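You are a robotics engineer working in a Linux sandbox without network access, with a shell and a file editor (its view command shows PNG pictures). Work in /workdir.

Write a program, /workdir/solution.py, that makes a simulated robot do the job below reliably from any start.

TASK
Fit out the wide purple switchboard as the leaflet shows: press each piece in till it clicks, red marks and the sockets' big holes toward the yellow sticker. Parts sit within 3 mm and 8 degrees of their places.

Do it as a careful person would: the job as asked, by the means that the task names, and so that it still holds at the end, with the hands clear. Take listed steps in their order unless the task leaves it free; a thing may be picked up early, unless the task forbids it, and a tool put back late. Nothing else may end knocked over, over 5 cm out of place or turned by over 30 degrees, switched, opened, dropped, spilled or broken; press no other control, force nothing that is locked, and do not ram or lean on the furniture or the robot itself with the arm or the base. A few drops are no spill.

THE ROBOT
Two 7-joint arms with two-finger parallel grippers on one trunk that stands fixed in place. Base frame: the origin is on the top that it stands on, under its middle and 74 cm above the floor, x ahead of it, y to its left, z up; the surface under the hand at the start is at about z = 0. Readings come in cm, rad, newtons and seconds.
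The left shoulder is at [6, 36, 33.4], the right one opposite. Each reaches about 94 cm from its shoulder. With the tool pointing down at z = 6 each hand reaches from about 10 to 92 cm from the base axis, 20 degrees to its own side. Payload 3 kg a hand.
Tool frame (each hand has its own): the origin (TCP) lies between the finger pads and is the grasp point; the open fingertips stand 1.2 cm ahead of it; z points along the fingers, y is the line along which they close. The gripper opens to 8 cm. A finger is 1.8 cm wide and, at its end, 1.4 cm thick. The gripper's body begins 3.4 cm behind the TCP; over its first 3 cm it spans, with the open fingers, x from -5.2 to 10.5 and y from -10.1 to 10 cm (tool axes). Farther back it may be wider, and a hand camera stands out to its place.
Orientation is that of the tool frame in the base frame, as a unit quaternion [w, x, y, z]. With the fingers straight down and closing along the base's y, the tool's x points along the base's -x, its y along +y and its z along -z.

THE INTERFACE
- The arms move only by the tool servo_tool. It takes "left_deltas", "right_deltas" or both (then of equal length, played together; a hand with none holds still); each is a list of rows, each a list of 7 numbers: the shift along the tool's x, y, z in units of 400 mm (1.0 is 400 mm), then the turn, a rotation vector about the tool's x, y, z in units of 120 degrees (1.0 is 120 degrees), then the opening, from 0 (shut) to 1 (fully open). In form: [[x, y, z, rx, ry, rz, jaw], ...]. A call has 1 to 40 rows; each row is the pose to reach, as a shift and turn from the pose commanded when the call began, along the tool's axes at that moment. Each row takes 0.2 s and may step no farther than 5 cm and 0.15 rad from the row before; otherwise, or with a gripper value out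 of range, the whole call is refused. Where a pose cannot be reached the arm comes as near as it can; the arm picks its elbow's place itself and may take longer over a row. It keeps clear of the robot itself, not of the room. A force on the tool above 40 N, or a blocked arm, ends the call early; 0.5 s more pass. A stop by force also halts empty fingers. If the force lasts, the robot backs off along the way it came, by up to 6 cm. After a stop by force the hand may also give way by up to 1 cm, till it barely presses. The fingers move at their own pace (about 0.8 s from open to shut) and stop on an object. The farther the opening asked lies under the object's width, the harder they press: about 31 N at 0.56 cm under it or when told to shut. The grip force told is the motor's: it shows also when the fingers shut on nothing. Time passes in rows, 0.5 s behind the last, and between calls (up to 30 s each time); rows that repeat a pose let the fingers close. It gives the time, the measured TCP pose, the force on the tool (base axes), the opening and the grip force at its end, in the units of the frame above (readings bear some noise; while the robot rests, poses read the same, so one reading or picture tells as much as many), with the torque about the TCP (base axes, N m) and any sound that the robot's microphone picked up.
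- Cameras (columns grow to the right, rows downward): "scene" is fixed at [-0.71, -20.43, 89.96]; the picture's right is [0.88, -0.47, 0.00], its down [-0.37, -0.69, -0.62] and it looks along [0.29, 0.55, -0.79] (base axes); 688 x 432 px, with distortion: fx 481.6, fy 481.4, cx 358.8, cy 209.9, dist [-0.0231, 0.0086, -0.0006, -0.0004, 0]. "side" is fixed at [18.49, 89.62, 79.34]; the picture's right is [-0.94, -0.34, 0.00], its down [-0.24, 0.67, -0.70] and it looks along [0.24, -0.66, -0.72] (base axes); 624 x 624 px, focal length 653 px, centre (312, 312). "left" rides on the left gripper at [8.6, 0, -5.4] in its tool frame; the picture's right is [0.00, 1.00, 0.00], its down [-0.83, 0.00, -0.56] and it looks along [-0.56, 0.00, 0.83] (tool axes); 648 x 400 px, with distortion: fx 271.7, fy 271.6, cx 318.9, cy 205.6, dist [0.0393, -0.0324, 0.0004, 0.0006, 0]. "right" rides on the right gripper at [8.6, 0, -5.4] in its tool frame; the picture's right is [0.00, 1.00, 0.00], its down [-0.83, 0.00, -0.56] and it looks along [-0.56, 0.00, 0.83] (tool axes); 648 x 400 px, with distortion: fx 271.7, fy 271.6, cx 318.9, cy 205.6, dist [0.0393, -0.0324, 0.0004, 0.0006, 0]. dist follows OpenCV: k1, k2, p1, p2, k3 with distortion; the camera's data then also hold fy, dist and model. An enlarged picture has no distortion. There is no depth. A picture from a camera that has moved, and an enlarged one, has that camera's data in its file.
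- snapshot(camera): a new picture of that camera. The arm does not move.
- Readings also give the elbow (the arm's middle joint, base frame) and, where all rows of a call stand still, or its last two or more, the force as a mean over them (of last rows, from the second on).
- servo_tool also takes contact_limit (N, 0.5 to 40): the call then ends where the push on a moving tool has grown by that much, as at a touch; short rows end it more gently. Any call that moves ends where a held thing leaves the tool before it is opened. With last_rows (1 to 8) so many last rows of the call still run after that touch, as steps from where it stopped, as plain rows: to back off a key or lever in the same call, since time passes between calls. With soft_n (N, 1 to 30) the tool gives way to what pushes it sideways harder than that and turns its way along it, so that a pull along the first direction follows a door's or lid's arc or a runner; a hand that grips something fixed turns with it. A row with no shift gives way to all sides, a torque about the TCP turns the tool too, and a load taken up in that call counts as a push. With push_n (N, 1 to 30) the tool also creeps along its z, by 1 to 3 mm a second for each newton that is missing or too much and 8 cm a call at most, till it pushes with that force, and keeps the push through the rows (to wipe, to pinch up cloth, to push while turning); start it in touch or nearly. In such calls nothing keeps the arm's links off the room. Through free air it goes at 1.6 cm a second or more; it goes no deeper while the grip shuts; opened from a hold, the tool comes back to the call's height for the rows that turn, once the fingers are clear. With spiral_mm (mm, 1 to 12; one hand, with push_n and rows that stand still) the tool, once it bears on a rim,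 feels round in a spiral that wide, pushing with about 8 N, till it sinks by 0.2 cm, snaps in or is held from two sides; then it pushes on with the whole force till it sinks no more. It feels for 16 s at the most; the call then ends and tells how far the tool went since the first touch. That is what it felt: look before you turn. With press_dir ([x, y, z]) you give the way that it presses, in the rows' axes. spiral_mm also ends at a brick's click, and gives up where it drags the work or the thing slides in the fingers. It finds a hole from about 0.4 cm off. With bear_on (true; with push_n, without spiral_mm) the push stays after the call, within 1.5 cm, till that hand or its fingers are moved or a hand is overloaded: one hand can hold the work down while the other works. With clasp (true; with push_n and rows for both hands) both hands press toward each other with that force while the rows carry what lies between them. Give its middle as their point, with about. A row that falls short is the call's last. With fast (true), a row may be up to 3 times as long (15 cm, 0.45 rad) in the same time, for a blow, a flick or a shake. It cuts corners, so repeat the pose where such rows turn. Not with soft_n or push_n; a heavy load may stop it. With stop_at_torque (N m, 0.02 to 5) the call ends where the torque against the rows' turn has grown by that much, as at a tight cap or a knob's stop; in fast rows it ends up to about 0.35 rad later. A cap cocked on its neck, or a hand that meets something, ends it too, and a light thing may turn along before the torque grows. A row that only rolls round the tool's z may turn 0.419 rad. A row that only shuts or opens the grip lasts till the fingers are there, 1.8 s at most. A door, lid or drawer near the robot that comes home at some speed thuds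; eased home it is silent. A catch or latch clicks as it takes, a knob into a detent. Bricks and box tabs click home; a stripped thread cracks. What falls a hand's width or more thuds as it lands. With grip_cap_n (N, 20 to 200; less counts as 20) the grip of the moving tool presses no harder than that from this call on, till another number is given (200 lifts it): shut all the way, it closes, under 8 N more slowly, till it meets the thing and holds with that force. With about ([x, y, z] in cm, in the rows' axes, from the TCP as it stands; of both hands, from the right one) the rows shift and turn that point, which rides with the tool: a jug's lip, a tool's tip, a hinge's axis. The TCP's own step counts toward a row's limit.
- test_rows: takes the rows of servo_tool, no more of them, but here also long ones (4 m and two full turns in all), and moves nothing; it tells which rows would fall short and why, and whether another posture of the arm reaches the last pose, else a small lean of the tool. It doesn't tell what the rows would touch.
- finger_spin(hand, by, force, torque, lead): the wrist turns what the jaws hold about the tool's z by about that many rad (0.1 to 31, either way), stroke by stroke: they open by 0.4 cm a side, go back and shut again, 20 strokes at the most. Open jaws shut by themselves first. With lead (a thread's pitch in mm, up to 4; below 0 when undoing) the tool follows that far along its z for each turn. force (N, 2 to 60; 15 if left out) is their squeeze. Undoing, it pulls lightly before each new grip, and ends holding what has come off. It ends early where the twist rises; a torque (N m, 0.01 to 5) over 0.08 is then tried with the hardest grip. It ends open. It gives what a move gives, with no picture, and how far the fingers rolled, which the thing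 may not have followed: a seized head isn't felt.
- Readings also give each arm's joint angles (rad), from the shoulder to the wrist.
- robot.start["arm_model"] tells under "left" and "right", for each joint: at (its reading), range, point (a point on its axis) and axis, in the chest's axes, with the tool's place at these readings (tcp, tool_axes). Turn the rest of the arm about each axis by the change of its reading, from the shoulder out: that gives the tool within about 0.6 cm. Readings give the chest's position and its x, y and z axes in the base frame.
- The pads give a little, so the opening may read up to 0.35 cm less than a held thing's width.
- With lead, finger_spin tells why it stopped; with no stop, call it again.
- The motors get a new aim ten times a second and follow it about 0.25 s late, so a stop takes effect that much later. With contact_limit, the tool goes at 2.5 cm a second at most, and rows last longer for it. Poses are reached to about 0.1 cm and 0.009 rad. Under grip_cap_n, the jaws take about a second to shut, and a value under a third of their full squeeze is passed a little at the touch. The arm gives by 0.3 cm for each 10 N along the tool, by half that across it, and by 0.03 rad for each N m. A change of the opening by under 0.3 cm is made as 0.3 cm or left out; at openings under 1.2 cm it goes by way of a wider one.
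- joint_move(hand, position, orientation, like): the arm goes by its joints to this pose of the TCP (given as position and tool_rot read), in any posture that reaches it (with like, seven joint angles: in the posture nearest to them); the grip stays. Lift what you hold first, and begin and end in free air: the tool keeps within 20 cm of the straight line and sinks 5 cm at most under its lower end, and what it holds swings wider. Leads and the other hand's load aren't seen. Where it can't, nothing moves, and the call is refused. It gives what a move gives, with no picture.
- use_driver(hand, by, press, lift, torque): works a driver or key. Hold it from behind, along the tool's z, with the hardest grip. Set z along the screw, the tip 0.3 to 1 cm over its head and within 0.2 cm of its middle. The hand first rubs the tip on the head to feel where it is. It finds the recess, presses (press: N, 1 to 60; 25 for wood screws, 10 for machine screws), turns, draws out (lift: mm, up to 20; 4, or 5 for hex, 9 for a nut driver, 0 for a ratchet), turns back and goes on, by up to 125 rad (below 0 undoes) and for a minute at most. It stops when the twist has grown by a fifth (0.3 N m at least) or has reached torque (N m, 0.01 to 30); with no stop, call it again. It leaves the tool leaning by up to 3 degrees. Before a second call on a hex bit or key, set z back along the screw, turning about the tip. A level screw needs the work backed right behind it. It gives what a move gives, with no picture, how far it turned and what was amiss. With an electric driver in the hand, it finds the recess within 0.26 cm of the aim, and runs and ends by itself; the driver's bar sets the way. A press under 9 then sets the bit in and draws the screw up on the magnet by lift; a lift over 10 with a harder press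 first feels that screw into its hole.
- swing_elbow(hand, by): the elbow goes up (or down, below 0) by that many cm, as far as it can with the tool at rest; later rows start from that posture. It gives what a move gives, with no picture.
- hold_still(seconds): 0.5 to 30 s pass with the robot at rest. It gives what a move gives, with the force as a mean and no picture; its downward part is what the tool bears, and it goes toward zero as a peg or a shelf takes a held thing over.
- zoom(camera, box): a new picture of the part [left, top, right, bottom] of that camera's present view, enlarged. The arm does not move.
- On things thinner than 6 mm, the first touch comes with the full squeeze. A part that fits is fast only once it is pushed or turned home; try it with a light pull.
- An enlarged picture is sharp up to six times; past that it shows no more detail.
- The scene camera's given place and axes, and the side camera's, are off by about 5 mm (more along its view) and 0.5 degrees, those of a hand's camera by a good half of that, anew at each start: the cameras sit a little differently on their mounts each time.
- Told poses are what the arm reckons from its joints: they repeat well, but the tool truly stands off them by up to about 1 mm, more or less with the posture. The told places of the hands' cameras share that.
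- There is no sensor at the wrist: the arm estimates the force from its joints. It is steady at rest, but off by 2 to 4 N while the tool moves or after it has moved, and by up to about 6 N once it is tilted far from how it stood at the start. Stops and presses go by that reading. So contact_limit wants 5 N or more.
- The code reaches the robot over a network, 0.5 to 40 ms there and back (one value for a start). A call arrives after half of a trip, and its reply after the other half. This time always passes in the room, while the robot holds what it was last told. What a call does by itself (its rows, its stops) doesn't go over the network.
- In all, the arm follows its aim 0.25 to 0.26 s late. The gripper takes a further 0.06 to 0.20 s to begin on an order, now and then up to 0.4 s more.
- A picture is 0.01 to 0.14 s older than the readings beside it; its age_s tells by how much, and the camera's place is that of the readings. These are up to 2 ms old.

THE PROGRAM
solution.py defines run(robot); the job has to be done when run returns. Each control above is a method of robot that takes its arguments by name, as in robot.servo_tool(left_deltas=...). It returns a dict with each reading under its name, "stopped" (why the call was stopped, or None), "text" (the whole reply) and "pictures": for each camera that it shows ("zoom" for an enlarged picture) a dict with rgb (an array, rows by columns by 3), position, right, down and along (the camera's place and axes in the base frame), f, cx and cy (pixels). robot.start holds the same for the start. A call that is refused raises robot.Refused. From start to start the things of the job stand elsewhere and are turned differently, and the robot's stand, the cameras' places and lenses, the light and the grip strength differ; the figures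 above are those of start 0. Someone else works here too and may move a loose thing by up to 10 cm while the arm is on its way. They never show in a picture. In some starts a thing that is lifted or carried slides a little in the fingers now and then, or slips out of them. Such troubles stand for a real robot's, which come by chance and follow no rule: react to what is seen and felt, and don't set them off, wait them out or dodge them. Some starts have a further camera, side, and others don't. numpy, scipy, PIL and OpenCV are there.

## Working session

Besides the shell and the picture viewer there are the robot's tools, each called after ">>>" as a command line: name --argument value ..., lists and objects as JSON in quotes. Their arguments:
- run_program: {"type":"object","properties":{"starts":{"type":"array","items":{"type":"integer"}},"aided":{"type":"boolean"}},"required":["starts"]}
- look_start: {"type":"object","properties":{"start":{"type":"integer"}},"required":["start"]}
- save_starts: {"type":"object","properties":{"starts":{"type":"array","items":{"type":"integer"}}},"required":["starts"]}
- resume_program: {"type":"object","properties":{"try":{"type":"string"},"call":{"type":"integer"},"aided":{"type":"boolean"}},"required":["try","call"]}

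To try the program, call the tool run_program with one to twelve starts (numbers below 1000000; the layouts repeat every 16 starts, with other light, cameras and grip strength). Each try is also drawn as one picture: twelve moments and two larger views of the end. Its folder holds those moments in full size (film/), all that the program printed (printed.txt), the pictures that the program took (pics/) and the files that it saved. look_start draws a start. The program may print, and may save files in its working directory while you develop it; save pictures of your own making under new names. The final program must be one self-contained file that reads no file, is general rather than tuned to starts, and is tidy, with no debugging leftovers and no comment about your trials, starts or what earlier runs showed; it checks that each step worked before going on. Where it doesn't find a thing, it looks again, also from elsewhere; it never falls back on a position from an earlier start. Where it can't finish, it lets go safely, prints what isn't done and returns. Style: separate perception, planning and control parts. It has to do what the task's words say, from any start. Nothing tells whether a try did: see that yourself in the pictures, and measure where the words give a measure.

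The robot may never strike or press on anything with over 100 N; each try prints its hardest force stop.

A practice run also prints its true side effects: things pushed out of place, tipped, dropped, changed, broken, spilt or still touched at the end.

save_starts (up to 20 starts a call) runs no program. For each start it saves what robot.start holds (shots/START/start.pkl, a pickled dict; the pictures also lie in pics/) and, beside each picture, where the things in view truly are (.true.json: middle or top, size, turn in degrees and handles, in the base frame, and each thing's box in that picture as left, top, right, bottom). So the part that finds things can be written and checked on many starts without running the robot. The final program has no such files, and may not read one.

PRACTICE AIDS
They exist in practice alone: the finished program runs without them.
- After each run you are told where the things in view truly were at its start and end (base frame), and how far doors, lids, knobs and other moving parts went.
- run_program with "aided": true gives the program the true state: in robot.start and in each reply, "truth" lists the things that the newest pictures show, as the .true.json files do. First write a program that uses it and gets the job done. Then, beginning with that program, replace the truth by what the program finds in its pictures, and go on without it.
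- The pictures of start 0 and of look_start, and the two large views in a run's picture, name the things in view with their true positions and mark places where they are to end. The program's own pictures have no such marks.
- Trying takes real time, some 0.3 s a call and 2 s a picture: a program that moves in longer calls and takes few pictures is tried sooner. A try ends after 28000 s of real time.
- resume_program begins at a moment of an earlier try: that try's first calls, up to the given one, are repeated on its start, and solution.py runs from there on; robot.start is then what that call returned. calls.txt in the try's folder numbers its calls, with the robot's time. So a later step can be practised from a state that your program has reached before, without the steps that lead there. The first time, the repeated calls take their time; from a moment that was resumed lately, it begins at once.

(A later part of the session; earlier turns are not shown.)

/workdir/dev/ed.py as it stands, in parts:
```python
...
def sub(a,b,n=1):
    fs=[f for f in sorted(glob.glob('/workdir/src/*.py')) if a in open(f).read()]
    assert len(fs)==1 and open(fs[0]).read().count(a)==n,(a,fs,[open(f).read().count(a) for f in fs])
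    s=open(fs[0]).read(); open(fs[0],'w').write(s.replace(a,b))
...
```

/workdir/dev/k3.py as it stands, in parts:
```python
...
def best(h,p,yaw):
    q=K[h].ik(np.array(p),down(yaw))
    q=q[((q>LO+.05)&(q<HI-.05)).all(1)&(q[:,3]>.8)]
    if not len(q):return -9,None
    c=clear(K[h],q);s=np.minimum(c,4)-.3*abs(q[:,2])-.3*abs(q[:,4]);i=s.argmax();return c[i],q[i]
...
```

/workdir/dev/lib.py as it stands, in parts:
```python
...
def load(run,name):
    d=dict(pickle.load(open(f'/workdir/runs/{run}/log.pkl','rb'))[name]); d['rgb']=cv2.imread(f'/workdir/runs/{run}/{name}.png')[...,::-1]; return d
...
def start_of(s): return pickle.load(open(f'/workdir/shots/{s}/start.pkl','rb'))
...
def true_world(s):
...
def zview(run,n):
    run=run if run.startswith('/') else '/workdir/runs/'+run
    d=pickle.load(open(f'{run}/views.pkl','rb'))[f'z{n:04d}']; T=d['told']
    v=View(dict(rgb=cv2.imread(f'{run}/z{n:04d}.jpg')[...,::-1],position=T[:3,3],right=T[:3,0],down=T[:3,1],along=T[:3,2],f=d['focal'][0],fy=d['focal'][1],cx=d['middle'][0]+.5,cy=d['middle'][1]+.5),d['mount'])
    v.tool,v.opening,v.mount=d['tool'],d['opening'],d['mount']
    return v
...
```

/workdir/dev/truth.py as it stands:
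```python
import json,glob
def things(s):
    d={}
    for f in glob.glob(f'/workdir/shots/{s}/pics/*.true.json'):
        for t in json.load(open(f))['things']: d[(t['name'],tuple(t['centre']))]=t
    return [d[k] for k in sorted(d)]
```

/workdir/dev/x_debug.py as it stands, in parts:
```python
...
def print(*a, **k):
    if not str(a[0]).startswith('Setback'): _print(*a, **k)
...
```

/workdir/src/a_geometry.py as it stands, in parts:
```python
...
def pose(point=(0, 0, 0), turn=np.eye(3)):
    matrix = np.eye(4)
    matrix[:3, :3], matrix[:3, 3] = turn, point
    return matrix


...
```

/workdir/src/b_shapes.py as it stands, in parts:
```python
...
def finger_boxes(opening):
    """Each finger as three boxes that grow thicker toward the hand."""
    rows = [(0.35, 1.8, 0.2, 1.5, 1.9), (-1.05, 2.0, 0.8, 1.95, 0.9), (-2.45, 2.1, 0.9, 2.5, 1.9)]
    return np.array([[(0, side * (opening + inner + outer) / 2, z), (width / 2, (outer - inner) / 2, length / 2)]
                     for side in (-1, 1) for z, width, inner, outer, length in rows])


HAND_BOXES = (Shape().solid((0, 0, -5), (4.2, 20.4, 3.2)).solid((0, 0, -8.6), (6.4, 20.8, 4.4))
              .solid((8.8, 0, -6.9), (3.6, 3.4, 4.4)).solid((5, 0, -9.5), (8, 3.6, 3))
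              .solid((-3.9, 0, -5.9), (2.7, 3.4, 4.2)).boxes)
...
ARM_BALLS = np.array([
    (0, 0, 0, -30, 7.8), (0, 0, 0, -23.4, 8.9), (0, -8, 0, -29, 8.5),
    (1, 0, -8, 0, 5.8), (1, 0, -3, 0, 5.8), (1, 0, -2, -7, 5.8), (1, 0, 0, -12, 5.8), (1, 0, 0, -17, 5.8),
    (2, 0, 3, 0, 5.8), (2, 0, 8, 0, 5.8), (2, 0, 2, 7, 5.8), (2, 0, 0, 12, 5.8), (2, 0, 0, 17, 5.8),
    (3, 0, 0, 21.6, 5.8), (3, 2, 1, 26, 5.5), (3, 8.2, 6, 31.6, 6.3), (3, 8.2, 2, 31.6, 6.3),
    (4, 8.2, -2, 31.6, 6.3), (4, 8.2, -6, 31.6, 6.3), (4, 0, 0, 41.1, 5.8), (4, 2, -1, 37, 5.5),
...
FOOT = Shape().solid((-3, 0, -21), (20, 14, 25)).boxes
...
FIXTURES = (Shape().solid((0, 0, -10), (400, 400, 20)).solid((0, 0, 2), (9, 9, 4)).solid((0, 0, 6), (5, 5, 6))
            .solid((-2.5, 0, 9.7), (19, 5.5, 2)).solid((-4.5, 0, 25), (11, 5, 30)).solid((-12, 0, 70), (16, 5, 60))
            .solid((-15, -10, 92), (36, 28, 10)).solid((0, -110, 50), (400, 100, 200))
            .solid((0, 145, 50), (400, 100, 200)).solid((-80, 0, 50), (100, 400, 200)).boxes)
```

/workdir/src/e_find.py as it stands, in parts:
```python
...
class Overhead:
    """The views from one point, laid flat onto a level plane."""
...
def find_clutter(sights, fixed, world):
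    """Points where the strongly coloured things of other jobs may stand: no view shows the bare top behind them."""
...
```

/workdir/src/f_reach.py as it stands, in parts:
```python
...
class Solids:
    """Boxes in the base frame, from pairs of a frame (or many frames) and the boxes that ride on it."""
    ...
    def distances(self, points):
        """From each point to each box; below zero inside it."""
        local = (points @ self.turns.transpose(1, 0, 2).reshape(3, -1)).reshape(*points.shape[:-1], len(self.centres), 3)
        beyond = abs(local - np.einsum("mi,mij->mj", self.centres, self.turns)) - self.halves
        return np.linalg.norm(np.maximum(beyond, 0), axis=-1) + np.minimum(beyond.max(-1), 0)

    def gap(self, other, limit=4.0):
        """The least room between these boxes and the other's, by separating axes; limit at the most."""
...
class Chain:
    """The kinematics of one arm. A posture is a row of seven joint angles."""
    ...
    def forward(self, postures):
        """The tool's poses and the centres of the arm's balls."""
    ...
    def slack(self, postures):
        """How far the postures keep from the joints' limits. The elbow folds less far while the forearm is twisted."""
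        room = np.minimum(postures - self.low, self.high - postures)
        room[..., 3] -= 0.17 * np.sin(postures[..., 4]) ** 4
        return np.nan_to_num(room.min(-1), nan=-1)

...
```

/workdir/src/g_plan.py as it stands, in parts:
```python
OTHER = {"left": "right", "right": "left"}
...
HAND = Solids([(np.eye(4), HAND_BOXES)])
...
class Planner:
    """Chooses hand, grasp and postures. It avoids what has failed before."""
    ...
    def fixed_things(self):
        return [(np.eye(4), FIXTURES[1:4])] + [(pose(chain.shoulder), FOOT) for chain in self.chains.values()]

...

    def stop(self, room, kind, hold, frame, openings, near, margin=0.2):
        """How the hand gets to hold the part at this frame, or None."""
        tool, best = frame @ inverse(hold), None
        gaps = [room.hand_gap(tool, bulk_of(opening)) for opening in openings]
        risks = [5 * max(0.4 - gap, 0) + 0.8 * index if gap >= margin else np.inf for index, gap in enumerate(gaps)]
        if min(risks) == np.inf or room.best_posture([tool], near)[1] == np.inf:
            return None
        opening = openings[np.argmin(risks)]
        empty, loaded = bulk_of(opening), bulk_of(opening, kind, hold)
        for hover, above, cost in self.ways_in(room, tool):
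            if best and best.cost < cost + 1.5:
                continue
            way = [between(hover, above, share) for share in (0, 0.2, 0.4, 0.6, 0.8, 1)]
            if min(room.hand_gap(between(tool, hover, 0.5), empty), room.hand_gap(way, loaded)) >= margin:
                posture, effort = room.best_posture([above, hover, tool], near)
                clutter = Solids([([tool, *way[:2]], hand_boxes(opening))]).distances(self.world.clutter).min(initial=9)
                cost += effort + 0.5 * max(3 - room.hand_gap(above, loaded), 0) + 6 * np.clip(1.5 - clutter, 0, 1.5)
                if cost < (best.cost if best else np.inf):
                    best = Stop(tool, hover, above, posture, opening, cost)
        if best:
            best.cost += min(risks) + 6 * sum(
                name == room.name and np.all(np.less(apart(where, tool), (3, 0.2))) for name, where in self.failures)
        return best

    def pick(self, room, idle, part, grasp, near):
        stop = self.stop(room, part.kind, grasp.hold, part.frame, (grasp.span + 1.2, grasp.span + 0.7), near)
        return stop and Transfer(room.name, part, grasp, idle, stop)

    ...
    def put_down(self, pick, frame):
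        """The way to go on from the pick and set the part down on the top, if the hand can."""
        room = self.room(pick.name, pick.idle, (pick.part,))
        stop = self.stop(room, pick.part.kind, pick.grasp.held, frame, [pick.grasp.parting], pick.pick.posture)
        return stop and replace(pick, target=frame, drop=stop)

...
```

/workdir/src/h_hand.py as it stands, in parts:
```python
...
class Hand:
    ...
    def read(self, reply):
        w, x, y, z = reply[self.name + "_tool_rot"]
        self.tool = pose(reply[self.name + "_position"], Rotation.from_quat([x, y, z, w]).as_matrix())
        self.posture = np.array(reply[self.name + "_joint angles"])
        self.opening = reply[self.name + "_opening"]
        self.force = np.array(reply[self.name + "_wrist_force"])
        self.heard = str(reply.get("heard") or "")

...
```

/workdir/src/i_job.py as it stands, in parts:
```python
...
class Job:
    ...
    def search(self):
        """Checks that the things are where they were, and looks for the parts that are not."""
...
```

```bash
cd /workdir/dev; cat lib.py | head -40; cat > g1.py <<'E'
from lib import *
import pickle
np.set_printoptions(precision=2,suppress=True,linewidth=200)
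st=pickle.load(open('../shots/13/start.pkl','rb'))
ch={n:Chain(st,n) for n in OTHER}
def show(q,idle,name='right'):
    q=np.array(q); tools,balls=ch[name].forward(q); ot,(ob,)=ch[OTHER[name]].forward(np.array(idle))
    r=ARM_BALLS[:,4]; link=ARM_BALLS[:,0]
    print('tool',tools[0,:3,3],'x',tools[0,:3,0],'y',tools[0,:3,1],'slack',ch[name].slack(q))
    b=np.linalg.norm(balls[0][:,None]-ob[None],axis=-1)-r[:,None]-r
    i,j=np.unravel_index(b.argmin(),b.shape); print('  arm-other',b.min().round(2),ARM_BALLS[i],ARM_BALLS[j])
    loc=(ob-tools[0,:3,3])@tools[0,:3,:3]; d=HAND.distances(loc)-r[:,None]
    i,j=np.unravel_index(d.argmin(),d.shape); print('  hand-other',d.min().round(2),ARM_BALLS[i],HAND_BOXES[j].ravel())
    d=Solids([(np.eye(4),FIXTURES[1:])]).distances(balls[0])-r[:,None]; d[link<3]=99
    i,j=np.unravel_index(d.argmin(),d.shape); print('  arm-fix',d.min().round(2),ARM_BALLS[i],FIXTURES[1:][j].ravel())
    print('  hand-fix',Solids([(tools,HAND_BOXES)]).gap(Solids([(np.eye(4),FIXTURES[1:])]),10), 'hand-foot',Solids([(tools,HAND_BOXES)]).gap(Solids([(pose(ch[OTHER[name]].shoulder),FOOT)]),10))
show([1.04,.66,.33,2.13,-.94,.19,.71],[.98,-.18,-1.01,1.1,.03,2.2,-.02])
show([1.03,.68,.34,2.14,-.77,.16,.28],[.98,-.18,-1.01,1.1,.03,2.2,-.02])
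show([1.2,.45,.27,2.11,-.2,.61,-.22],[1.1,-.17,-1.15,1.1,.04,2.2,-.03])
print(ch['right'].low,ch['right'].high, ch['left'].shoulder)
E
python3 g1.py
```

```text
import glob,pickle,json,sys,time,os
for _f in sorted(glob.glob('/workdir/src/*.py')): exec(compile(open(_f).read(),_f,'exec'),globals())
np.set_printoptions(precision=3,suppress=True,linewidth=170)
def load(run,name):
    d=dict(pickle.load(open(f'/workdir/runs/{run}/log.pkl','rb'))[name]); d['rgb']=cv2.imread(f'/workdir/runs/{run}/{name}.png')[...,::-1]; return d
def loadpic(path):
    d={k:np.array(v) if isinstance(v,list) else v for k,v in json.load(open(path+'.json')).items()}; d['rgb']=cv2.imread(path+'.png')[...,::-1]; return d
def draw(view,items,path=None,gain=1.):
    im=np.clip(view.rgb[...,::-1]*gain,0,255).astype(np.uint8).copy()
    for it in items:
        o=Outline(it[0],it[1],view,it[2] if len(it)>2 else ())
        if not len(o.points): continue
        off,st=o.measure(.04)
        for u,f,s in zip(o.pixels,off,st):
            cv2.circle(im,(int(round(u[0]*16)),int(round(u[1]*16))),20,(0,255,0) if s>.3 and abs(f)<1 else (0,255,255) if s>.3 else (0,0,255),-1,cv2.LINE_AA,4)
    if path: cv2.imwrite(path,im)
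    return im
def desc(F): return f'{F[:3,3]} yaw {yaw_of(F)/DEG:.2f} tilt {tilt_of(F)/DEG:.2f}'
CAM=CAMERA
from truth import things
NAMES={'blue fuse':FUSE,'clip-in blank':BLANK,'clip-in socket':SOCKET,'clip-in switch':SWITCH,'fan regulator':REGULATOR,'fuse holder':HOLDER,'neon indicator':NEON,'regulator knob':KNOB}
def start_of(s): return pickle.load(open(f'/workdir/shots/{s}/start.pkl','rb'))
def leaflet_at(x,y,yaw): return level((x,y,0),yaw*DEG)@pose(-Y*9.65,rot(0,LEAFLET_SLOPE))
def true_world(s):
    w=World()
    for t in things(s):
        c=t['centre']
        if t['name'] in NAMES: w.loose.append(Part(NAMES[t['name']],level((*c[:2],0),t['yaw']*DEG)))
        elif t['name']=='wide purple switchboard': w.board=level((*c[:2],5),t['yaw']*DEG)
        elif t['name']=='switchboard leaflet': w.leaflets=[leaflet_at(*c[:2],t['yaw']),leaflet_at(c[0],c[1]-60,-90)]
    if not w.leaflets: w.leaflets=[leaflet_at(56.9,9.5,-90),leaflet_at(56.9,-50.5,-90)]
    return w
def survey_views(run,k):
    log=pickle.load(open(f'{run}/log.pkl','rb')); vs=[]
    for i in range(4):
        d=log[f'v{k}_{i}']; T=d['told']
        vs.append(View(dict(rgb=cv2.imread(f'{run}/v{k}_{i}.png')[...,::-1],position=T[:3,3],right=T[:3,0],down=T[:3,1],along=T[:3,2],f=d['focal'][0],fy=d['focal'][1],cx=d['middle'][0]+.5,cy=d['middle'][1]+.5),d['mount']))
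    return vs,[(d['tool'],finger_boxes(d['opening']))]
def zview(run,n):
    run=run if run.startswith('/') else '/workdir/runs/'+run
tool [11.63 22.5   3.34] x [-0.09 -0.96 -0.26] y [-1.    0.09 -0.01] slack 0.56
  arm-other 5.32 [ 7.  -8.8  0.  77.   4.8] [  0.    0.    0.  -23.4   8.9]
  hand-other 1.46 [  0.    0.    0.  -23.4   8.9] [-3.9   0.   -5.9   1.35  1.7   2.1 ]
  arm-fix 4.02 [ 5.   0.   8.  70.   5.2] [-4.5  0.  25.   5.5  2.5 15. ]
  hand-fix 7.157130178558082 hand-foot 2.2850836723769703
tool [11.5  22.45  2.62] x [ 0.17 -0.95 -0.25] y [-0.99 -0.17 -0.01] slack 0.73
  arm-other 5.19 [ 7.  -8.8  0.  77.   4.8] [  0.    0.    0.  -23.4   8.9]
  hand-other 1.63 [  0.    0.    0.  -23.4   8.9] [-3.9   0.   -5.9   1.35  1.7   2.1 ]
  arm-fix 3.37 [ 5.   0.   8.  70.   5.2] [-4.5  0.  25.   5.5  2.5 15. ]
  hand-fix 7.046167994227371 hand-foot 2.1967918578466215
tool [11.6  21.54 10.7 ] x [ 0.26 -0.97  0.  ] y [-0.97 -0.26  0.  ] slack 0.846605166916618
  arm-other 4.58 [ 6.  -8.8  0.  66.   5.2] [ 1.   0.  -3.   0.   5.8]
  hand-other 2.2 [  0.    0.    0.  -23.4   8.9] [-3.9   0.   -5.9   1.35  1.7   2.1 ]
  arm-fix 1.05 [ 5.   0.   8.  57.   3.7] [-4.5  0.  25.   5.5  2.5 15. ]
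  hand-fix 10 hand-foot 1.920349528044838
[-2.86 -1.73 -2.86  0.1  -1.5  -0.58 -3.65] [2.86 1.73 2.86 2.96 1.5  3.12 2.08] [ 5.99 36.   33.41]
```

```bash
cd /workdir/dev; cat > g2.py <<'E'
from lib import *
import re
np.set_printoptions(precision=2,suppress=True,linewidth=200)
rows=[]
for f in sorted(glob.glob('../runs/0[23]*/debug.txt')):
    s=int(re.search(r'start(\d+)',f)[1])
    st=start_of(s%16); ch={n:Chain(st,n) for n in OTHER}
    L=open(f).read().split('\n'); Q={}
    for k,l in enumerate(L):
        m=re.match(r'\[ *(\d+) .*\] +(servo|joint) ([lr]) .* q \[(.*)\]',l)
        if not m: continue
        n='left' if m[3]=='l' else 'right'; q=np.array(m[4].split(),float); Q[n]=q
        if m[2]!='servo' or OTHER[n] not in Q: continue
        bad='SETBACK' in L[k+1] and ('short' in L[k+1] or 'reach' in L[k+1] or 'not bare' in L[k+1])
        tools,balls=ch[n].forward(q); ot,(ob,)=ch[OTHER[n]].forward(Q[OTHER[n]])
        r=ARM_BALLS[:,4]; link=ARM_BALLS[:,0]
        ao=(np.linalg.norm(balls[0][:,None]-ob[None],axis=-1)-r[:,None]-r)[link>2].min()
        ho=(HAND.distances((ob-tools[0,:3,3])@tools[0,:3,:3])-r[:,None]).min()
        own=balls[0][link<3]; hs=(HAND.distances((own-tools[0,:3,3])@tools[0,:3,:3])-r[link<3,None]).min()
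        af=(Solids([(np.eye(4),FIXTURES[1:7])]).distances(balls[0])-r[:,None])[link>2].min()
        if bad or min(ao,ho,af,hs)<3: rows.append((f[8:-10],int(m[1]),n[0],bad,ao,ho,hs,af,tools[0,:3,3],tools[0,:3,0]))
last=None
for r in rows:
    key=(r[0],r[1]//8,r[3])
    if r[3] or (min(r[4:8])<2.3 and key!=last): print(r[0],r[1],r[2],'BAD' if r[3] else '   ',np.array(r[4:8]),r[8],r[9]); last=key
E
python3 g2.py | cut -c1-130 | tail -70
```

```text
023_start8 160 r     [ 8.57  1.81 32.61  4.09] [13.56 15.79  2.06] [ 0.99  0.13 -0.01]
023_start9 422 r     [ 4.63  2.19 55.82  9.49] [27.35 32.96  5.45] [0.28 0.96 0.01]
023_start9 630 l BAD [27.07 24.   15.95 10.75] [23.56  5.57  3.55] [-0.67 -0.7  -0.25]
023_start9 635 l BAD [31.48 28.9  11.57 12.3 ] [22.66 10.46  8.94] [-0.68 -0.68 -0.26]
023_start9 645 l BAD [31.61 29.09 11.64 12.55] [22.9  10.57  9.22] [-0.68 -0.69 -0.26]
026_start12 312 r     [ 4.87  2.17 42.68  4.46] [16.91 23.58  4.92] [ 0.53 -0.85  0.01]
026_start15 214 r     [ 5.43  2.15 38.66  7.47] [13.46 22.65  2.27] [ 0.87 -0.41 -0.26]
026_start2 71 r     [ 1.91  2.05 49.87 12.34] [22.46 35.5   4.66] [0.94 0.35 0.01]
026_start2 72 r     [ 2.71  2.2  50.36 11.97] [22.53 35.23  1.72] [ 0.94  0.35 -0.  ]
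026_start5 466 r     [ 6.65  1.46 41.96 11.53] [15.44 27.01  2.6 ] [ 0.71 -0.49 -0.5 ]
027_start2 50 r     [ 2.16  2.12 49.58 13.13] [22.37 35.28  4.78] [ 1.   0.1 -0. ]
027_start4 167 r     [ 1.58  4.74 49.44 15.5 ] [24.49 34.22 14.05] [-0.79 -0.62  0.  ]
027_start4 168 r     [ 3.75  1.75 50.95 13.13] [24.38 34.39  4.9 ] [-0.79 -0.61  0.  ]
027_start4 260 l     [22.73 34.9   6.88  1.45] [ 4.19 18.61 13.91] [-0.14  0.69  0.71]
027_start4 264 l     [22.74 34.65  6.85  1.47] [ 4.29 18.44 14.01] [-0.15  0.69  0.71]
027_start5 315 r     [ 7.01  1.86 41.94 11.71] [15.84 26.8   2.53] [ 0.72 -0.48 -0.5 ]
027_start9 252 r     [ 5.59  2.19 44.25 12.5 ] [17.87 26.48  2.57] [ 0.95 -0.17 -0.25]
028_start0 116 r     [ 7.    2.23 39.5   4.91] [15.51 23.72  5.26] [ 0.25 -0.93 -0.26]
028_start0 150 r     [ 2.29  5.4  47.63 15.07] [23.78 32.08 13.97] [0.9  0.43 0.  ]
028_start0 154 r     [ 2.22  5.61 47.74 15.1 ] [23.96 32.33 14.09] [0.9  0.43 0.01]
028_start0 196 r     [ 2.56  1.82 52.65  6.97] [21.84 39.36  2.52] [-0.74  0.45  0.5 ]
028_start12 51 l     [ 7.59  5.61 33.13  1.83] [  2.02 -11.93  13.7 ] [-0.22 -0.94 -0.27]
028_start12 206 r     [ 4.85  2.05 42.9   4.44] [16.97 23.77  5.01] [ 0.52 -0.86  0.  ]
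028_start12 427 r     [ 7.23  2.11 36.44  4.7 ] [ 8.05 22.54  2.76] [ 0.16 -0.85 -0.5 ]
028_start6 173 r     [ 8.12  5.27 36.93  1.68] [10.94 21.69 14.07] [ 0.46 -0.85 -0.26]
028_start6 176 r     [ 5.36  2.06 38.26  2.89] [11.14 22.09  2.18] [ 0.45 -0.86 -0.25]
028_start6 273 l     [61.41 70.47  2.23 33.27] [16.5  47.    2.15] [-0.2  -0.68  0.71]
028_start6 350 r     [ 4.39  1.84 47.85 13.55] [20.96 30.32  4.74] [ 0.93 -0.38 -0.  ]
028_start6 352 r     [ 3.64  2.14 48.51 13.27] [21.36 30.48  2.24] [ 0.92 -0.38  0.  ]
029_start1 489 r     [22.61 18.35 18.8  -0.03] [17.21  2.12 14.07] [-0.62 -0.78  0.  ]
029_start1 508 r     [ 4.4   1.75 42.8   5.99] [16.69 24.09  4.68] [ 0.57 -0.82 -0.  ]
029_start1 532 r     [12.95  6.38 28.52  1.49] [ 7.74 10.92  5.32] [ 0.77  0.64 -0.01]
029_start1 570 r     [11.97  9.26 26.5   1.45] [13.45  8.47 13.27] [ 0.74  0.67 -0.04]
029_start1 664 l     [ 1.98 10.93 33.22  4.56] [18.23 -5.74  3.15] [-0.    0.5   0.87]
029_start1 790 l     [ 1.89  8.16 34.99  5.64] [17.89 -8.5   3.95] [0.   0.57 0.82]
029_start1 793 l     [ 2.22  9.49 34.58  6.89] [17.73 -8.63 13.9 ] [0.   0.58 0.82]
029_start1 1002 l     [ 1.14 10.55 33.54 13.83] [17.62 -6.18  2.95] [0.01 0.5  0.87]
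029_start1 1024 l     [ 1.16 10.76 33.41  4.12] [17.64 -5.99  2.69] [0.01 0.49 0.87]
029_start1 1045 l     [ 1.36 10.71 33.42 13.84] [17.86 -6.04  2.87] [0.   0.5  0.87]
029_start13 74 l     [ 7.34  1.9  38.59 12.6 ] [ 11.18 -20.5   15.32] [-0.83  0.    0.56]
029_start13 94 l     [ 7.31  1.98 38.41 12.57] [ 11.04 -20.29  15.19] [-0.83  0.    0.56]
029_start13 108 l     [13.85 14.18 37.89  2.21] [ 34.01 -13.76   2.33] [-0.66 -0.71 -0.26]
029_start13 344 r     [10.68  4.41 29.1   2.21] [12.17 15.36 13.88] [ 1.    0.02 -0.  ]
029_start13 589 r     [ 7.34  5.12 37.08  1.65] [11.65 21.94 13.97] [-0.09 -0.96 -0.26]
029_start13 591 r BAD [ 5.32  1.46 37.26  4.02] [11.63 22.5   3.34] [-0.09 -0.96 -0.26]
029_start13 592 r     [ 7.09  4.91 37.1   1.31] [11.09 22.   13.98] [-0.08 -0.96 -0.26]
029_start13 611 r BAD [ 7.45  4.79 43.01 10.24] [16.26 24.66 14.75] [-0.83  0.01  0.56]
029_start13 617 r     [ 7.66  5.12 37.27  2.06] [11.54 22.06 14.08] [ 0.16 -0.95 -0.25]
029_start13 619 r BAD [ 5.41  1.43 37.39  3.27] [11.33 22.6   3.13] [ 0.18 -0.95 -0.26]
029_start13 620 r     [ 7.65  5.03 37.34  2.03] [11.54 22.   13.91] [ 0.17 -0.95 -0.25]
029_start13 640 r BAD [ 6.5   3.68 44.16 10.16] [17.39 27.09 14.88] [-0.83 -0.    0.56]
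029_start13 649 l     [28.48 39.56  2.17  4.82] [11.54 22.52  2.1 ] [0.06 0.7  0.71]
029_start8 390 r     [ 8.07  7.99 31.9   1.22] [20.87 12.22 19.28] [ 0.83 -0.    0.56]
029_start8 524 r     [10.78  4.34 30.3   1.81] [13.06 15.67 13.78] [ 0.99  0.13 -0.  ]
029_start8 528 r     [10.81  4.46 30.17  1.84] [13.11 15.54 13.86] [ 0.99  0.14 -0.  ]
029_start8 958 r     [ 2.07  3.34 49.57  9.94] [21.95 39.34  5.1 ] [ 0.93  0.23 -0.27]
029_start8 960 r     [ 1.21  3.14 49.95  8.99] [21.49 39.18  2.07] [ 0.94  0.24 -0.25]
031_start43 343 r     [ 4.45  3.86 39.48  1.89] [11.36 21.76 14.19] [ 0.28 -0.96 -0.  ]
031_start43 344 r BAD [ 4.56  2.19 38.76  1.03] [11.58 21.53 10.69] [ 0.26 -0.97  0.  ]
031_start43 345 r     [ 4.98  4.03 38.97  1.83] [11.85 21.25 13.8 ] [ 0.25 -0.97  0.01]
031_start45 56 l     [ 5.7   2.11 39.83  8.72] [ 14.69 -23.87   2.58] [ 0.64  0.72 -0.26]
031_start45 245 r     [10.35  4.29 31.47  1.2 ] [12.92 16.06 14.05] [1.   0.01 0.  ]
031_start45 248 r     [ 8.3   1.46 32.7   2.64] [12.72 15.88  1.96] [ 1.  0. -0.]
031_start45 305 r     [ 7.07  4.91 37.09  1.3 ] [11.08 22.   13.97] [-0.08 -0.96 -0.26]
031_start45 307 r BAD [ 5.32  1.46 37.26  4.02] [11.63 22.5   3.34] [-0.09 -0.96 -0.26]
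031_start45 308 r     [ 7.32  5.16 37.18  1.67] [11.82 22.04 14.28] [-0.11 -0.96 -0.26]
031_start45 332 r     [ 7.6   5.07 37.18  1.65] [11.41 21.74 13.77] [ 0.16 -0.95 -0.25]
031_start45 334 r BAD [ 5.19  1.63 37.28  3.37] [11.5  22.45  2.62] [ 0.17 -0.95 -0.25]
031_start45 335 r     [ 7.89  5.25 37.24  2.  ] [11.99 21.68 13.77] [ 0.17 -0.95 -0.25]
031_start45 364 l     [28.43 39.7   2.18  4.7 ] [11.68 22.56  2.28] [0.05 0.7  0.71]
```

```bash
cd /workdir/runs; awk '{c=substr($4,1,1); printf "%s", (NR%50==1? "\n" NR ": ":"") c}' 030_start45/calls.txt; echo; ls 030_start45/pics | head -5; ls 030_start45/pics | wc -l
```

```text
1: szszjjzzzzjjzzzzjzsssssjsssszsssssjzsszssszsssszsj
51: zsssssjjssssjzsssssjzsszssszsssszsjjzsssssjzsszsss
101: zsssszsjjjzsssssjjzsszssszsssszsssszsjjjzsssssjzss
151: zssszsssszsjjjzsssssjzsszssszsssszsjjzsssssjzsszss
201: szsssszsjjzsssssjzsszssszsssszsjjzsssssjsssjssssjj
251: jszzzzjzzzzjzsssssjzsszssszsssszsjjjjzssssjjjszzzz
301: jzzzzjjjszszszjzssssjjjzzzzjzzzzjjjszszszjjjjzjjjj
351: zssssjjjzzzzjzzzzjjjszszszjzsssssjsssjsssjsssjssss
401: sjszzzzjjzzzzjjjszszszszjzsssssjzsszssszsssszsjzss
451: sssjssssjzsssssjzsszssszsssszsjjjjzsssssjzsszssszs
501: ssszsjjzsssssjzsszssszsssszsj
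000_left.json
000_left.png
000_right.json
000_right.png
000_scene.json
284
```

```bash
cd /workdir; sed -n '236,248p;376,402p' runs/030_start45/calls.txt | tr '\n' ';'; cat > solution.py <<'E'
import cv2
def run(robot):
    print(robot.start['text'][:900])
    for c in ('left','right'):
        p=robot.snapshot(camera=c)['pictures'][c]
        cv2.imwrite(f'look_{c}.png',p['rgb'][...,::-1])
E
```

```text
236 445.1 s servo_tool;237 447.6 s servo_tool;238 448.7 s servo_tool;239 450.4 s servo_tool;240 453.3 s joint_move;241 458.0 s servo_tool;242 459.8 s servo_tool;243 461.6 s servo_tool;244 464.3 s joint_move;245 468.6 s servo_tool;246 471.3 s servo_tool;247 472.6 s servo_tool;248 474.1 s servo_tool;376 772.4 s zoom;377 786.9 s joint_move;378 786.9 s zoom;379 788.2 s servo_tool;380 792.5 s servo_tool;381 795.2 s servo_tool;382 796.8 s servo_tool;383 798.4 s servo_tool;384 802.8 s joint_move;385 807.1 s servo_tool;386 808.3 s servo_tool;387 809.8 s servo_tool;388 813.2 s joint_move;389 817.6 s servo_tool;390 819.0 s servo_tool;391 820.5 s servo_tool;392 824.5 s joint_move;393 828.8 s servo_tool;394 830.0 s servo_tool;395 831.5 s servo_tool;396 837.5 s joint_move;397 843.9 s servo_tool;398 845.2 s servo_tool;399 846.3 s servo_tool;400 847.2 s servo_tool;401 849.1 s servo_tool;402 851.6 s joint_move;
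```

>>> resume_program --try "030_start45" --call 241

```text
start 45: the program ran to its end; ended at 458 s after 2 calls; force stops 0; side effects: sb switch is still touched; picture: runs/032_start45/film.png
truly, at the start (base frame, cm): wide purple switchboard middle [30.4, 10.4, 2.5], turned -88.0 degrees; clip-in switch middle [30.6, 32.4, 1.1], turned -70.0 degrees; clip-in switch middle [14.3, 8.6, 1.1], turned -105.0 degrees; clip-in switch middle [12.6, 15.8, 1.1], turned 0.0 degrees; clip-in switch middle [39.7, 33.3, 1.1], turned -30.0 degrees; clip-in switch middle [19.8, 38.0, 1.1], turned 49.0 degrees; clip-in blank middle [12.2, 25.0, 0.9], turned -20.0 degrees; neon indicator middle [39.3, -21.1, 1.1], turned 166.0 degrees; clip-in socket middle [14.7, -23.5, 0.8], turned 138.0 degrees; clip-in socket middle [11.6, -0.6, 0.8], turned 120.0 degrees; fan regulator middle [50.3, -13.8, 2.0], turned 7.0 degrees; fuse holder middle [4.7, -13.2, 0.9], turned 60.0 degrees; regulator knob middle [26.5, -13.7, 0.9], turned -115.0 degrees; blue fuse middle [19.4, -11.4, 1.4], turned -144.0 degrees; long side middle [45.0, 51.0, 2.0], turned -2.0 degrees; long side middle [45.0, 57.5, 2.0], turned 2.0 degrees
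truly, at the end (base frame, cm): wide purple switchboard middle [30.5, 10.3, 2.5], turned -88.0 degrees; clip-in switch middle [26.3, 17.4, 4.7], turned -88.0 degrees; clip-in switch middle [26.4, 13.8, 4.7], turned -88.0 degrees; clip-in switch middle [26.6, 6.6, 4.7], turned -89.0 degrees; clip-in switch middle [26.5, 10.2, 4.7], turned -88.0 degrees; clip-in switch middle [20.2, -20.8, 3.0], turned 93.0 degrees; clip-in blank middle [12.2, 25.0, 0.9], turned -20.0 degrees; neon indicator middle [39.3, -21.1, 1.1], turned 166.0 degrees; clip-in socket middle [33.6, 8.6, 4.6], turned -88.0 degrees; clip-in socket middle [33.3, 15.5, 4.6], turned -88.0 degrees; fan regulator middle [33.8, 1.3, 4.6], turned -88.0 degrees; fuse holder middle [33.1, 21.2, 4.5], turned 92.0 degrees; regulator knob middle [26.5, -13.7, 0.9], turned -115.0 degrees; blue fuse middle [19.4, -11.4, 1.4], turned -144.0 degrees; blue lamp dome middle [22.0, -30.0, 2.9], turned -90.0 degrees; red lamp dome middle [30.5, -30.0, 2.9], turned -90.0 degrees
time: 458.0
left_position: [42.51, 34.68, 75.9]
left_tool_rot: [0.021, -0.001, 1.0, 0.017]
left_wrist_force: [-0.3, 1.4, 1.9]
left_wrist_torque: [-0.19, 0.35, 0.0]
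left_opening: 6.44
left_gripper_force: 0.0
left_joint angles: [-0.154, -0.204, 0.157, 1.107, 0.0, 2.196, 0.002]
left_elbow: [7.8, 35.02, 66.01]
right_position: [20.79, -20.82, 4.2]
right_tool_rot: [-0.38, -0.018, 0.925, -0.008]
right_wrist_force: [-1.9, 0.9, 3.1]
right_wrist_torque: [-0.11, -0.55, 0.13]
right_opening: 2.6
right_gripper_force: 44.4
right_joint angles: [0.775, 0.23, -0.183, 2.801, 0.538, 0.899, 0.03]
right_elbow: [17.9, -26.49, 62.29]
right joints allow a turn about the tool's z of: [2.094, -3.84]
chest position: [0.01, -0.01, 33.4]
chest axes: [[1.0, 0.0, 0.0], [0.0, 1.0, 0.0], [0.0, 0.0, 1.0]]
```

>>> resume_program --try "030_start45" --call 242

```text
start 45: the program ran to its end; ended at 460 s after 2 calls; force stops 0; side effects: sb switch is still touched; picture: runs/033_start45/film.png
truly, at the start (base frame, cm): wide purple switchboard middle [30.4, 10.4, 2.5], turned -88.0 degrees; clip-in switch middle [30.6, 32.4, 1.1], turned -70.0 degrees; clip-in switch middle [14.3, 8.6, 1.1], turned -105.0 degrees; clip-in switch middle [12.6, 15.8, 1.1], turned 0.0 degrees; clip-in switch middle [39.7, 33.3, 1.1], turned -30.0 degrees; clip-in switch middle [19.8, 38.0, 1.1], turned 49.0 degrees; clip-in blank middle [12.2, 25.0, 0.9], turned -20.0 degrees; neon indicator middle [39.3, -21.1, 1.1], turned 166.0 degrees; clip-in socket middle [14.7, -23.5, 0.8], turned 138.0 degrees; clip-in socket middle [11.6, -0.6, 0.8], turned 120.0 degrees; fan regulator middle [50.3, -13.8, 2.0], turned 7.0 degrees; fuse holder middle [4.7, -13.2, 0.9], turned 60.0 degrees; regulator knob middle [26.5, -13.7, 0.9], turned -115.0 degrees; blue fuse middle [19.4, -11.4, 1.4], turned -144.0 degrees; long side middle [45.0, 51.0, 2.0], turned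 -2.0 degrees; long side middle [45.0, 57.5, 2.0], turned 2.0 degrees
truly, at the end (base frame, cm): wide purple switchboard middle [30.5, 10.3, 2.5], turned -88.0 degrees; clip-in switch middle [26.3, 17.4, 4.7], turned -88.0 degrees; clip-in switch middle [26.4, 13.8, 4.7], turned -88.0 degrees; clip-in switch middle [26.6, 6.6, 4.7], turned -89.0 degrees; clip-in switch middle [26.5, 10.2, 4.7], turned -88.0 degrees; clip-in switch middle [19.3, -20.9, 2.2], turned 92.0 degrees; clip-in blank middle [12.2, 25.0, 0.9], turned -20.0 degrees; neon indicator middle [39.3, -21.1, 1.1], turned 166.0 degrees; clip-in socket middle [33.6, 8.6, 4.6], turned -88.0 degrees; clip-in socket middle [33.3, 15.5, 4.6], turned -88.0 degrees; fan regulator middle [33.8, 1.3, 4.6], turned -88.0 degrees; fuse holder middle [33.1, 21.2, 4.5], turned 92.0 degrees; regulator knob middle [26.5, -13.7, 0.9], turned -115.0 degrees; blue fuse middle [19.4, -11.4, 1.4], turned -144.0 degrees; blue lamp dome middle [21.7, -30.1, 2.9], turned -91.0 degrees; red lamp dome middle [30.5, -30.0, 2.9], turned -90.0 degrees
time: 459.8
left_position: [42.51, 34.68, 75.9]
left_tool_rot: [0.021, -0.001, 1.0, 0.016]
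left_wrist_force: [-0.4, 1.4, 2.0]
left_wrist_torque: [-0.19, 0.33, 0.0]
left_opening: 6.44
left_gripper_force: 0.0
left_joint angles: [-0.154, -0.204, 0.157, 1.107, 0.0, 2.196, 0.002]
left_elbow: [7.8, 35.02, 66.01]
right_position: [19.85, -20.89, 3.34]
right_tool_rot: [-0.382, -0.017, 0.924, -0.006]
right_wrist_force: [-0.6, 0.5, 2.7]
right_wrist_torque: [-0.28, -0.35, 0.02]
right_opening: 2.6
right_gripper_force: 44.4
right_joint angles: [0.775, 0.258, -0.162, 2.813, 0.579, 0.869, 0.005]
right_elbow: [18.3, -25.79, 61.89]
right joints allow a turn about the tool's z of: [2.094, -3.84]
chest position: [0.01, -0.01, 33.4]
chest axes: [[1.0, 0.0, 0.0], [0.0, 1.0, 0.0], [0.0, 0.0, 1.0]]
stopped in row 7 (right hand): the force on the tool changed by as much as was asked; the commanded pose now lies
```

```bash
cd /workdir/dev; sed -n 40,70p lib.py; ls ../runs/030_start45/pics | sed -n 1,24p | tr '\n' ' '; cat ../runs/030_start45/pics/007_*.json | head -c 600
```

```text
    run=run if run.startswith('/') else '/workdir/runs/'+run
    d=pickle.load(open(f'{run}/views.pkl','rb'))[f'z{n:04d}']; T=d['told']
    v=View(dict(rgb=cv2.imread(f'{run}/z{n:04d}.jpg')[...,::-1],position=T[:3,3],right=T[:3,0],down=T[:3,1],along=T[:3,2],f=d['focal'][0],fy=d['focal'][1],cx=d['middle'][0]+.5,cy=d['middle'][1]+.5),d['mount'])
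    v.tool,v.opening,v.mount=d['tool'],d['opening'],d['mount']
    return v
def big(view,items,box,k,path,gain=1.3):
    x0,y0,x1,y1=box
    im=cv2.resize(np.clip(view.rgb[y0:y1,x0:x1,::-1]*gain,0,255).astype(np.uint8),None,fx=k,fy=k,interpolation=cv2.INTER_CUBIC)
    for (shape,frame),col in zip(items,((0,255,0),(0,0,255),(255,255,0))):
        for u in Outline(shape,frame,view).pixels:
            u=(u-(x0,y0)+.5)*k-.5; cv2.circle(im,(int(round(u[0]*16)),int(round(u[1]*16))),24,col,-1,cv2.LINE_AA,4)
    cv2.imwrite(path,im)
import re
def events(run,what):
    """(call, kind, place, line) for log lines that hold what"""
    kind=place=None; out=[]
    for line in open(f'/workdir/runs/{run}/debug.txt'):
        m=re.search(r'=========== (.*?) (\(.*?\))',line)
        if m: kind=[k for k in KINDS if k.name==m[1]][0]; place=[p for p in PLACES if str(p.point[:2])[:-1] in m[2] and p.kind is kind][0]
        if what in line: out.append((int(line[1:5]),kind,place,line))
    return out
def logged(line):
    m=re.search(r'\[([-\d. ]+)\] y([-\d.]+) t',line[22:]); return level(np.array(m[1].split(),float),float(m[2])*DEG)
000_left.json 000_left.png 000_right.json 000_right.png 000_scene.json 000_scene.png 000_side.json 000_side.png 002_zoom.json 002_zoom.png 004_zoom.json 004_zoom.png 008_zoom.json 008_zoom.png 009_zoom.json 009_zoom.png 010_zoom.json 010_zoom.png 011_zoom.json 011_zoom.png 015_zoom.json 015_zoom.png 016_zoom.json 016_zoom.png cat: '../runs/030_start45/pics/007_*.json': No such file or directory
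```

View /workdir/runs/033_start45/look_right.png

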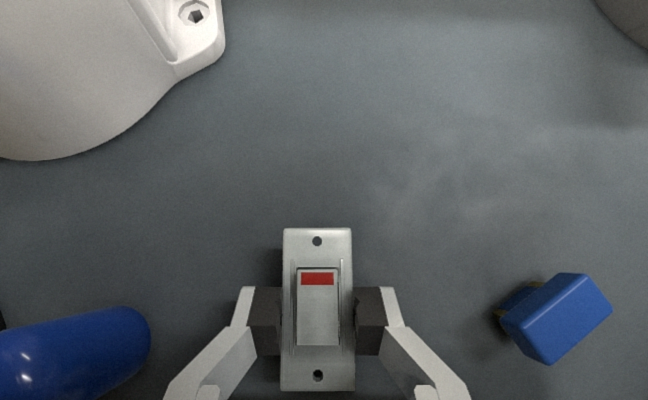

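```bash
cd /workdir/dev; cat > g3.py <<'E'
from lib import *
run=sys.argv[1]; s=int(run.split('start')[1])
V=pickle.load(open(f'../runs/{run}/views.pkl','rb')); ns=sorted(int(k[1:]) for k in V)
groups=[]
for n in ns:
    if all(n+i in ns for i in range(4)) and (not groups or n>groups[-1]+3) and n<40: groups.append(n)
sights=[]
for g in groups:
    vs=[zview(run,g+i) for i in range(4)]; sights.append((vs,(vs[0].tool,finger_boxes(vs[0].opening))))
w=true_world(s%16); pl=Planner(start_of(s%16),w)
c=find_clutter(sights,pl.fixed_things(),w); print(groups,len(c))
ims=[]
for vs,f in sights:
    o=Overhead(vs,4,.2); im=np.clip(o.rgb[...,::-1]*1.2,0,255).astype(np.uint8).copy()
    for p in c:
        u=(p[:2]-o.CORNER)/.2; cv2.circle(im,(int(u[1]),int(u[0])),1,(0,255,0),-1)
    ims.append(im)
cv2.imwrite('/tmp/c.png',np.hstack(ims[:2]))
print(c[np.linalg.norm(c[:,:2]-(22,-30),axis=1)<5])
E
python3 g3.py 031_start45
```

```text
[7, 13] 579
[[ 20.  -31.    2.5]
 [ 21.  -32.    2.5]
 [ 21.  -31.    2.5]
 [ 21.  -31.    4. ]
 [ 21.  -30.    2.5]
 [ 21.  -30.    4. ]
 [ 21.  -30.    5.5]
 [ 21.  -29.    2.5]
 [ 21.  -29.    4. ]
 [ 21.  -29.    5.5]
 [ 22.  -32.    2.5]
 [ 22.  -31.    2.5]
 [ 22.  -31.    4. ]
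 [ 22.  -31.    5.5]
 [ 22.  -30.    2.5]
 [ 22.  -30.    4. ]
 [ 22.  -30.    5.5]
 [ 22.  -29.    2.5]
 [ 22.  -29.    4. ]
 [ 22.  -28.    2.5]
 [ 22.  -28.    4. ]
 [ 22.  -28.    5.5]
 [ 22.  -27.    4. ]
 [ 22.  -27.    5.5]
 [ 23.  -31.    2.5]
 [ 23.  -31.    4. ]
 [ 23.  -30.    2.5]
 [ 23.  -30.    4. ]
 [ 23.  -30.    5.5]
 [ 23.  -29.    2.5]
 [ 23.  -29.    4. ]
 [ 23.  -29.    5.5]
 [ 23.  -28.    2.5]
 [ 23.  -28.    4. ]
 [ 23.  -28.    5.5]
 [ 23.  -27.    4. ]
 [ 23.  -27.    5.5]
 [ 23.  -26.    5.5]
 [ 24.  -28.    5.5]
 [ 24.  -27.    5.5]]
```

View /tmp/c.png

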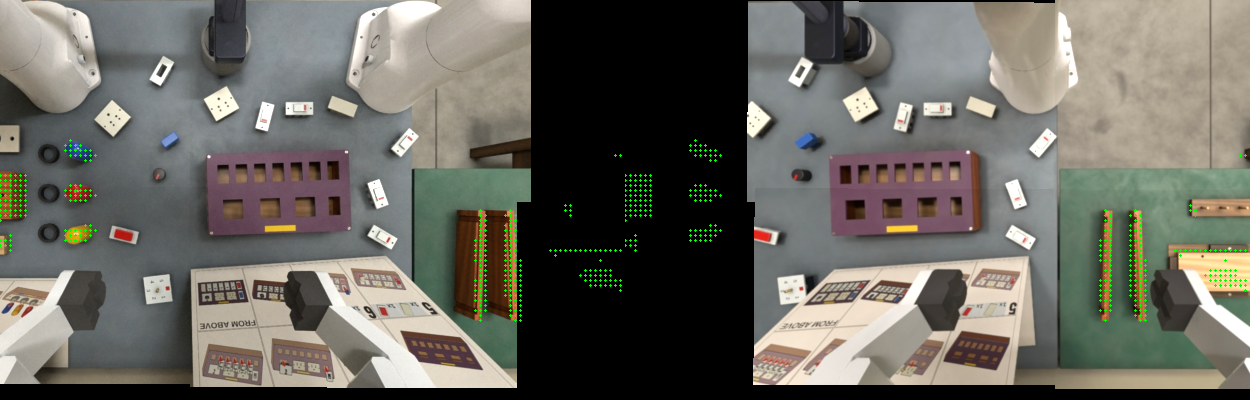

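```bash
cd /workdir; cat > solution.py <<'E'
import cv2
def run(robot):
    s=robot.start
    for k in ('left_position','left_tool_rot','left_joint angles','left_wrist_force','left_opening','right_position','right_tool_rot','right_joint angles','right_wrist_force','right_opening','stopped'): print(k,s[k])
    print(s['text'][900:1500])
    for c in ('left','right'):
        p=robot.snapshot(camera=c)['pictures'][c]
        cv2.imwrite(f'look_{c}.png',p['rgb'][...,::-1])
E
```

```text
(no output)
```

>>> resume_program --try "030_start45" --call 386

```text
start 45: the program ran to its end; ended at 808 s after 2 calls; force stops 0; side effects: sb blank is still touched; picture: runs/034_start45/film.png
truly, at the start (base frame, cm): wide purple switchboard middle [30.4, 10.4, 2.5], turned -88.0 degrees; clip-in switch middle [30.6, 32.4, 1.1], turned -70.0 degrees; clip-in switch middle [14.3, 8.6, 1.1], turned -105.0 degrees; clip-in switch middle [12.6, 15.8, 1.1], turned 0.0 degrees; clip-in switch middle [39.7, 33.3, 1.1], turned -30.0 degrees; clip-in switch middle [19.8, 38.0, 1.1], turned 49.0 degrees; clip-in blank middle [12.2, 25.0, 0.9], turned -20.0 degrees; neon indicator middle [39.3, -21.1, 1.1], turned 166.0 degrees; clip-in socket middle [14.7, -23.5, 0.8], turned 138.0 degrees; clip-in socket middle [11.6, -0.6, 0.8], turned 120.0 degrees; fan regulator middle [50.3, -13.8, 2.0], turned 7.0 degrees; fuse holder middle [4.7, -13.2, 0.9], turned 60.0 degrees; regulator knob middle [26.5, -13.7, 0.9], turned -115.0 degrees; blue fuse middle [19.4, -11.4, 1.4], turned -144.0 degrees; long side middle [45.0, 51.0, 2.0], turned -2.0 degrees; long side middle [45.0, 57.5, 2.0], turned 2.0 degrees
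truly, at the end (base frame, cm): wide purple switchboard middle [30.5, 10.3, 2.5], turned -88.0 degrees; clip-in switch middle [26.3, 17.4, 4.7], turned -88.0 degrees; clip-in switch middle [26.4, 13.8, 4.7], turned -88.0 degrees; clip-in switch middle [26.6, 6.6, 4.7], turned -89.0 degrees; clip-in switch middle [26.5, 10.2, 4.7], turned -88.0 degrees; clip-in switch middle [26.8, 3.0, 4.7], turned -88.0 degrees; clip-in blank middle [42.8, -8.8, 1.8], turned 91.0 degrees; neon indicator middle [39.3, -21.1, 1.1], turned 166.0 degrees; clip-in socket middle [33.6, 8.6, 4.6], turned -88.0 degrees; clip-in socket middle [33.3, 15.5, 4.6], turned -88.0 degrees; fan regulator middle [33.8, 1.3, 4.6], turned -88.0 degrees; fuse holder middle [33.1, 21.2, 4.5], turned 92.0 degrees; regulator knob middle [26.5, -13.7, 0.9], turned -115.0 degrees; blue fuse middle [19.4, -11.4, 1.4], turned -144.0 degrees; yellow lamp dome middle [39.0, -30.0, 2.9], turned -90.0 degrees; red lamp dome middle [30.5, -30.0, 2.9], turned -90.0 degrees
left_position [46.38, 42.26, 71.74]
left_tool_rot [-0.029, 0.006, 0.996, -0.087]
left_joint angles [0.942, -0.171, -0.986, 1.1, 0.035, 2.203, -0.026]
left_wrist_force [1.0, 0.8, 0.8]
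left_opening 8.0
right_position [45.09, -8.87, 4.83]
right_tool_rot [0.004, 0.991, 0.02, -0.13]
right_joint angles [0.51, 0.428, 0.066, 2.299, 0.169, 0.648, -2.756]
right_wrist_force [-1.0, -0.9, 2.3]
right_opening 2.58
stopped stopped in row 4 (right hand): the force on the tool changed by as much as was asked; the commanded pose now lies on the row's line, as far along as the tool got
s on the row's line, as far along as the tool got
```

```bash
cd /workdir/dev; cat ed.py; cat rp.py; python3 - <<'E'
from ed import *
sub('''    def stop(self, room, kind, hold, frame, openings, near, margin=0.2):
        """How the hand gets to hold the part at this frame, or None."""''','''    def stop(self, room, kind, hold, frame, openings, near, margin=0.2, berth=-np.inf):
        """How the hand gets to hold the part at this frame, or None. It has to keep margin from the known things
        and berth from the clutter."""''')
sub('''                if cost < (best.cost if best else np.inf):
''','''                if clutter > berth and cost < (best.cost if best else np.inf):
''')
sub('''[pick.grasp.parting], pick.pick.posture)
''','''[pick.grasp.parting], pick.pick.posture, berth=1.5)
''')
E
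```

```text
import glob
def sub(a,b,n=1):
    fs=[f for f in sorted(glob.glob('/workdir/src/*.py')) if a in open(f).read()]
    assert len(fs)==1 and open(fs[0]).read().count(a)==n,(a,fs,[open(f).read().count(a) for f in fs])
    s=open(fs[0]).read(); open(fs[0],'w').write(s.replace(a,b))
def swap(start,end,new):
    """replace from the start marker up to (not including) the end marker"""
    fs=[f for f in sorted(glob.glob('/workdir/src/*.py')) if start in open(f).read()]
    assert len(fs)==1,(start,fs)
    s=open(fs[0]).read(); assert s.count(start)==1,start; i=s.index(start); j=s.index(end,i+1) if end else len(s)
    open(fs[0],'w').write(s[:i]+new+s[j:])
from ob import *
s=int(sys.argv[1]); st=start_of(s); W=true_world(s); W.loose=[]; P=Planner(st,W)
post={n:P.idle_posture(n) for n in OTHER}; rng=np.random.default_rng(s)
poses={'fuse side':(FUSE,rot(1,np.pi/2)),'fuse end':(FUSE,rot(0,np.pi/2)),'fuse down':(FUSE,rot(0,np.pi)),'knob side':(KNOB,rot(0,np.pi/2)),'knob down':(KNOB,rot(0,np.pi)),
 'switch side':(SWITCH,rot(1,77*DEG)),'blank down':(BLANK,rot(0,np.pi)),'socket down':(SOCKET,rot(0,np.pi)),'reg side':(REGULATOR,rot(0,70*DEG))}
for name,(kind,R) in poses.items():
    out=[]
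    for k in range(5):
        F=pose(turn=rot(2,rng.uniform(0,7))@R); F=raised(F,-lowest(F,kind.shape.boxes)+(.2 if name=='knob side' else 0))
        F=pose((rng.uniform(-9,9),-8.1-rng.uniform(0,.8)-carry(F,kind.corners)[:,1].max(),0) if k<3 else (rng.uniform(20,25),rng.uniform(-12,0),0))@F; F=raised(W.board,-5)@F
        part=Part(kind,F); W.loose=[part]; t=time.time(); r=P.rescue(part,post)
        out.append(('PINCH' if isinstance(r.grasp,Pinch) else f'p{r.grasp.pitch/DEG:.0f} w{r.grasp.width:.1f}')+f'->t{tilt_of(r.target)/DEG:.0f} drop{lowest(r.target,kind.shape.boxes):.1f} {time.time()-t:.0f}s' if r else f'NONE {time.time()-t:.0f}s')
    print(name,' | '.join(out),flush=True)
```

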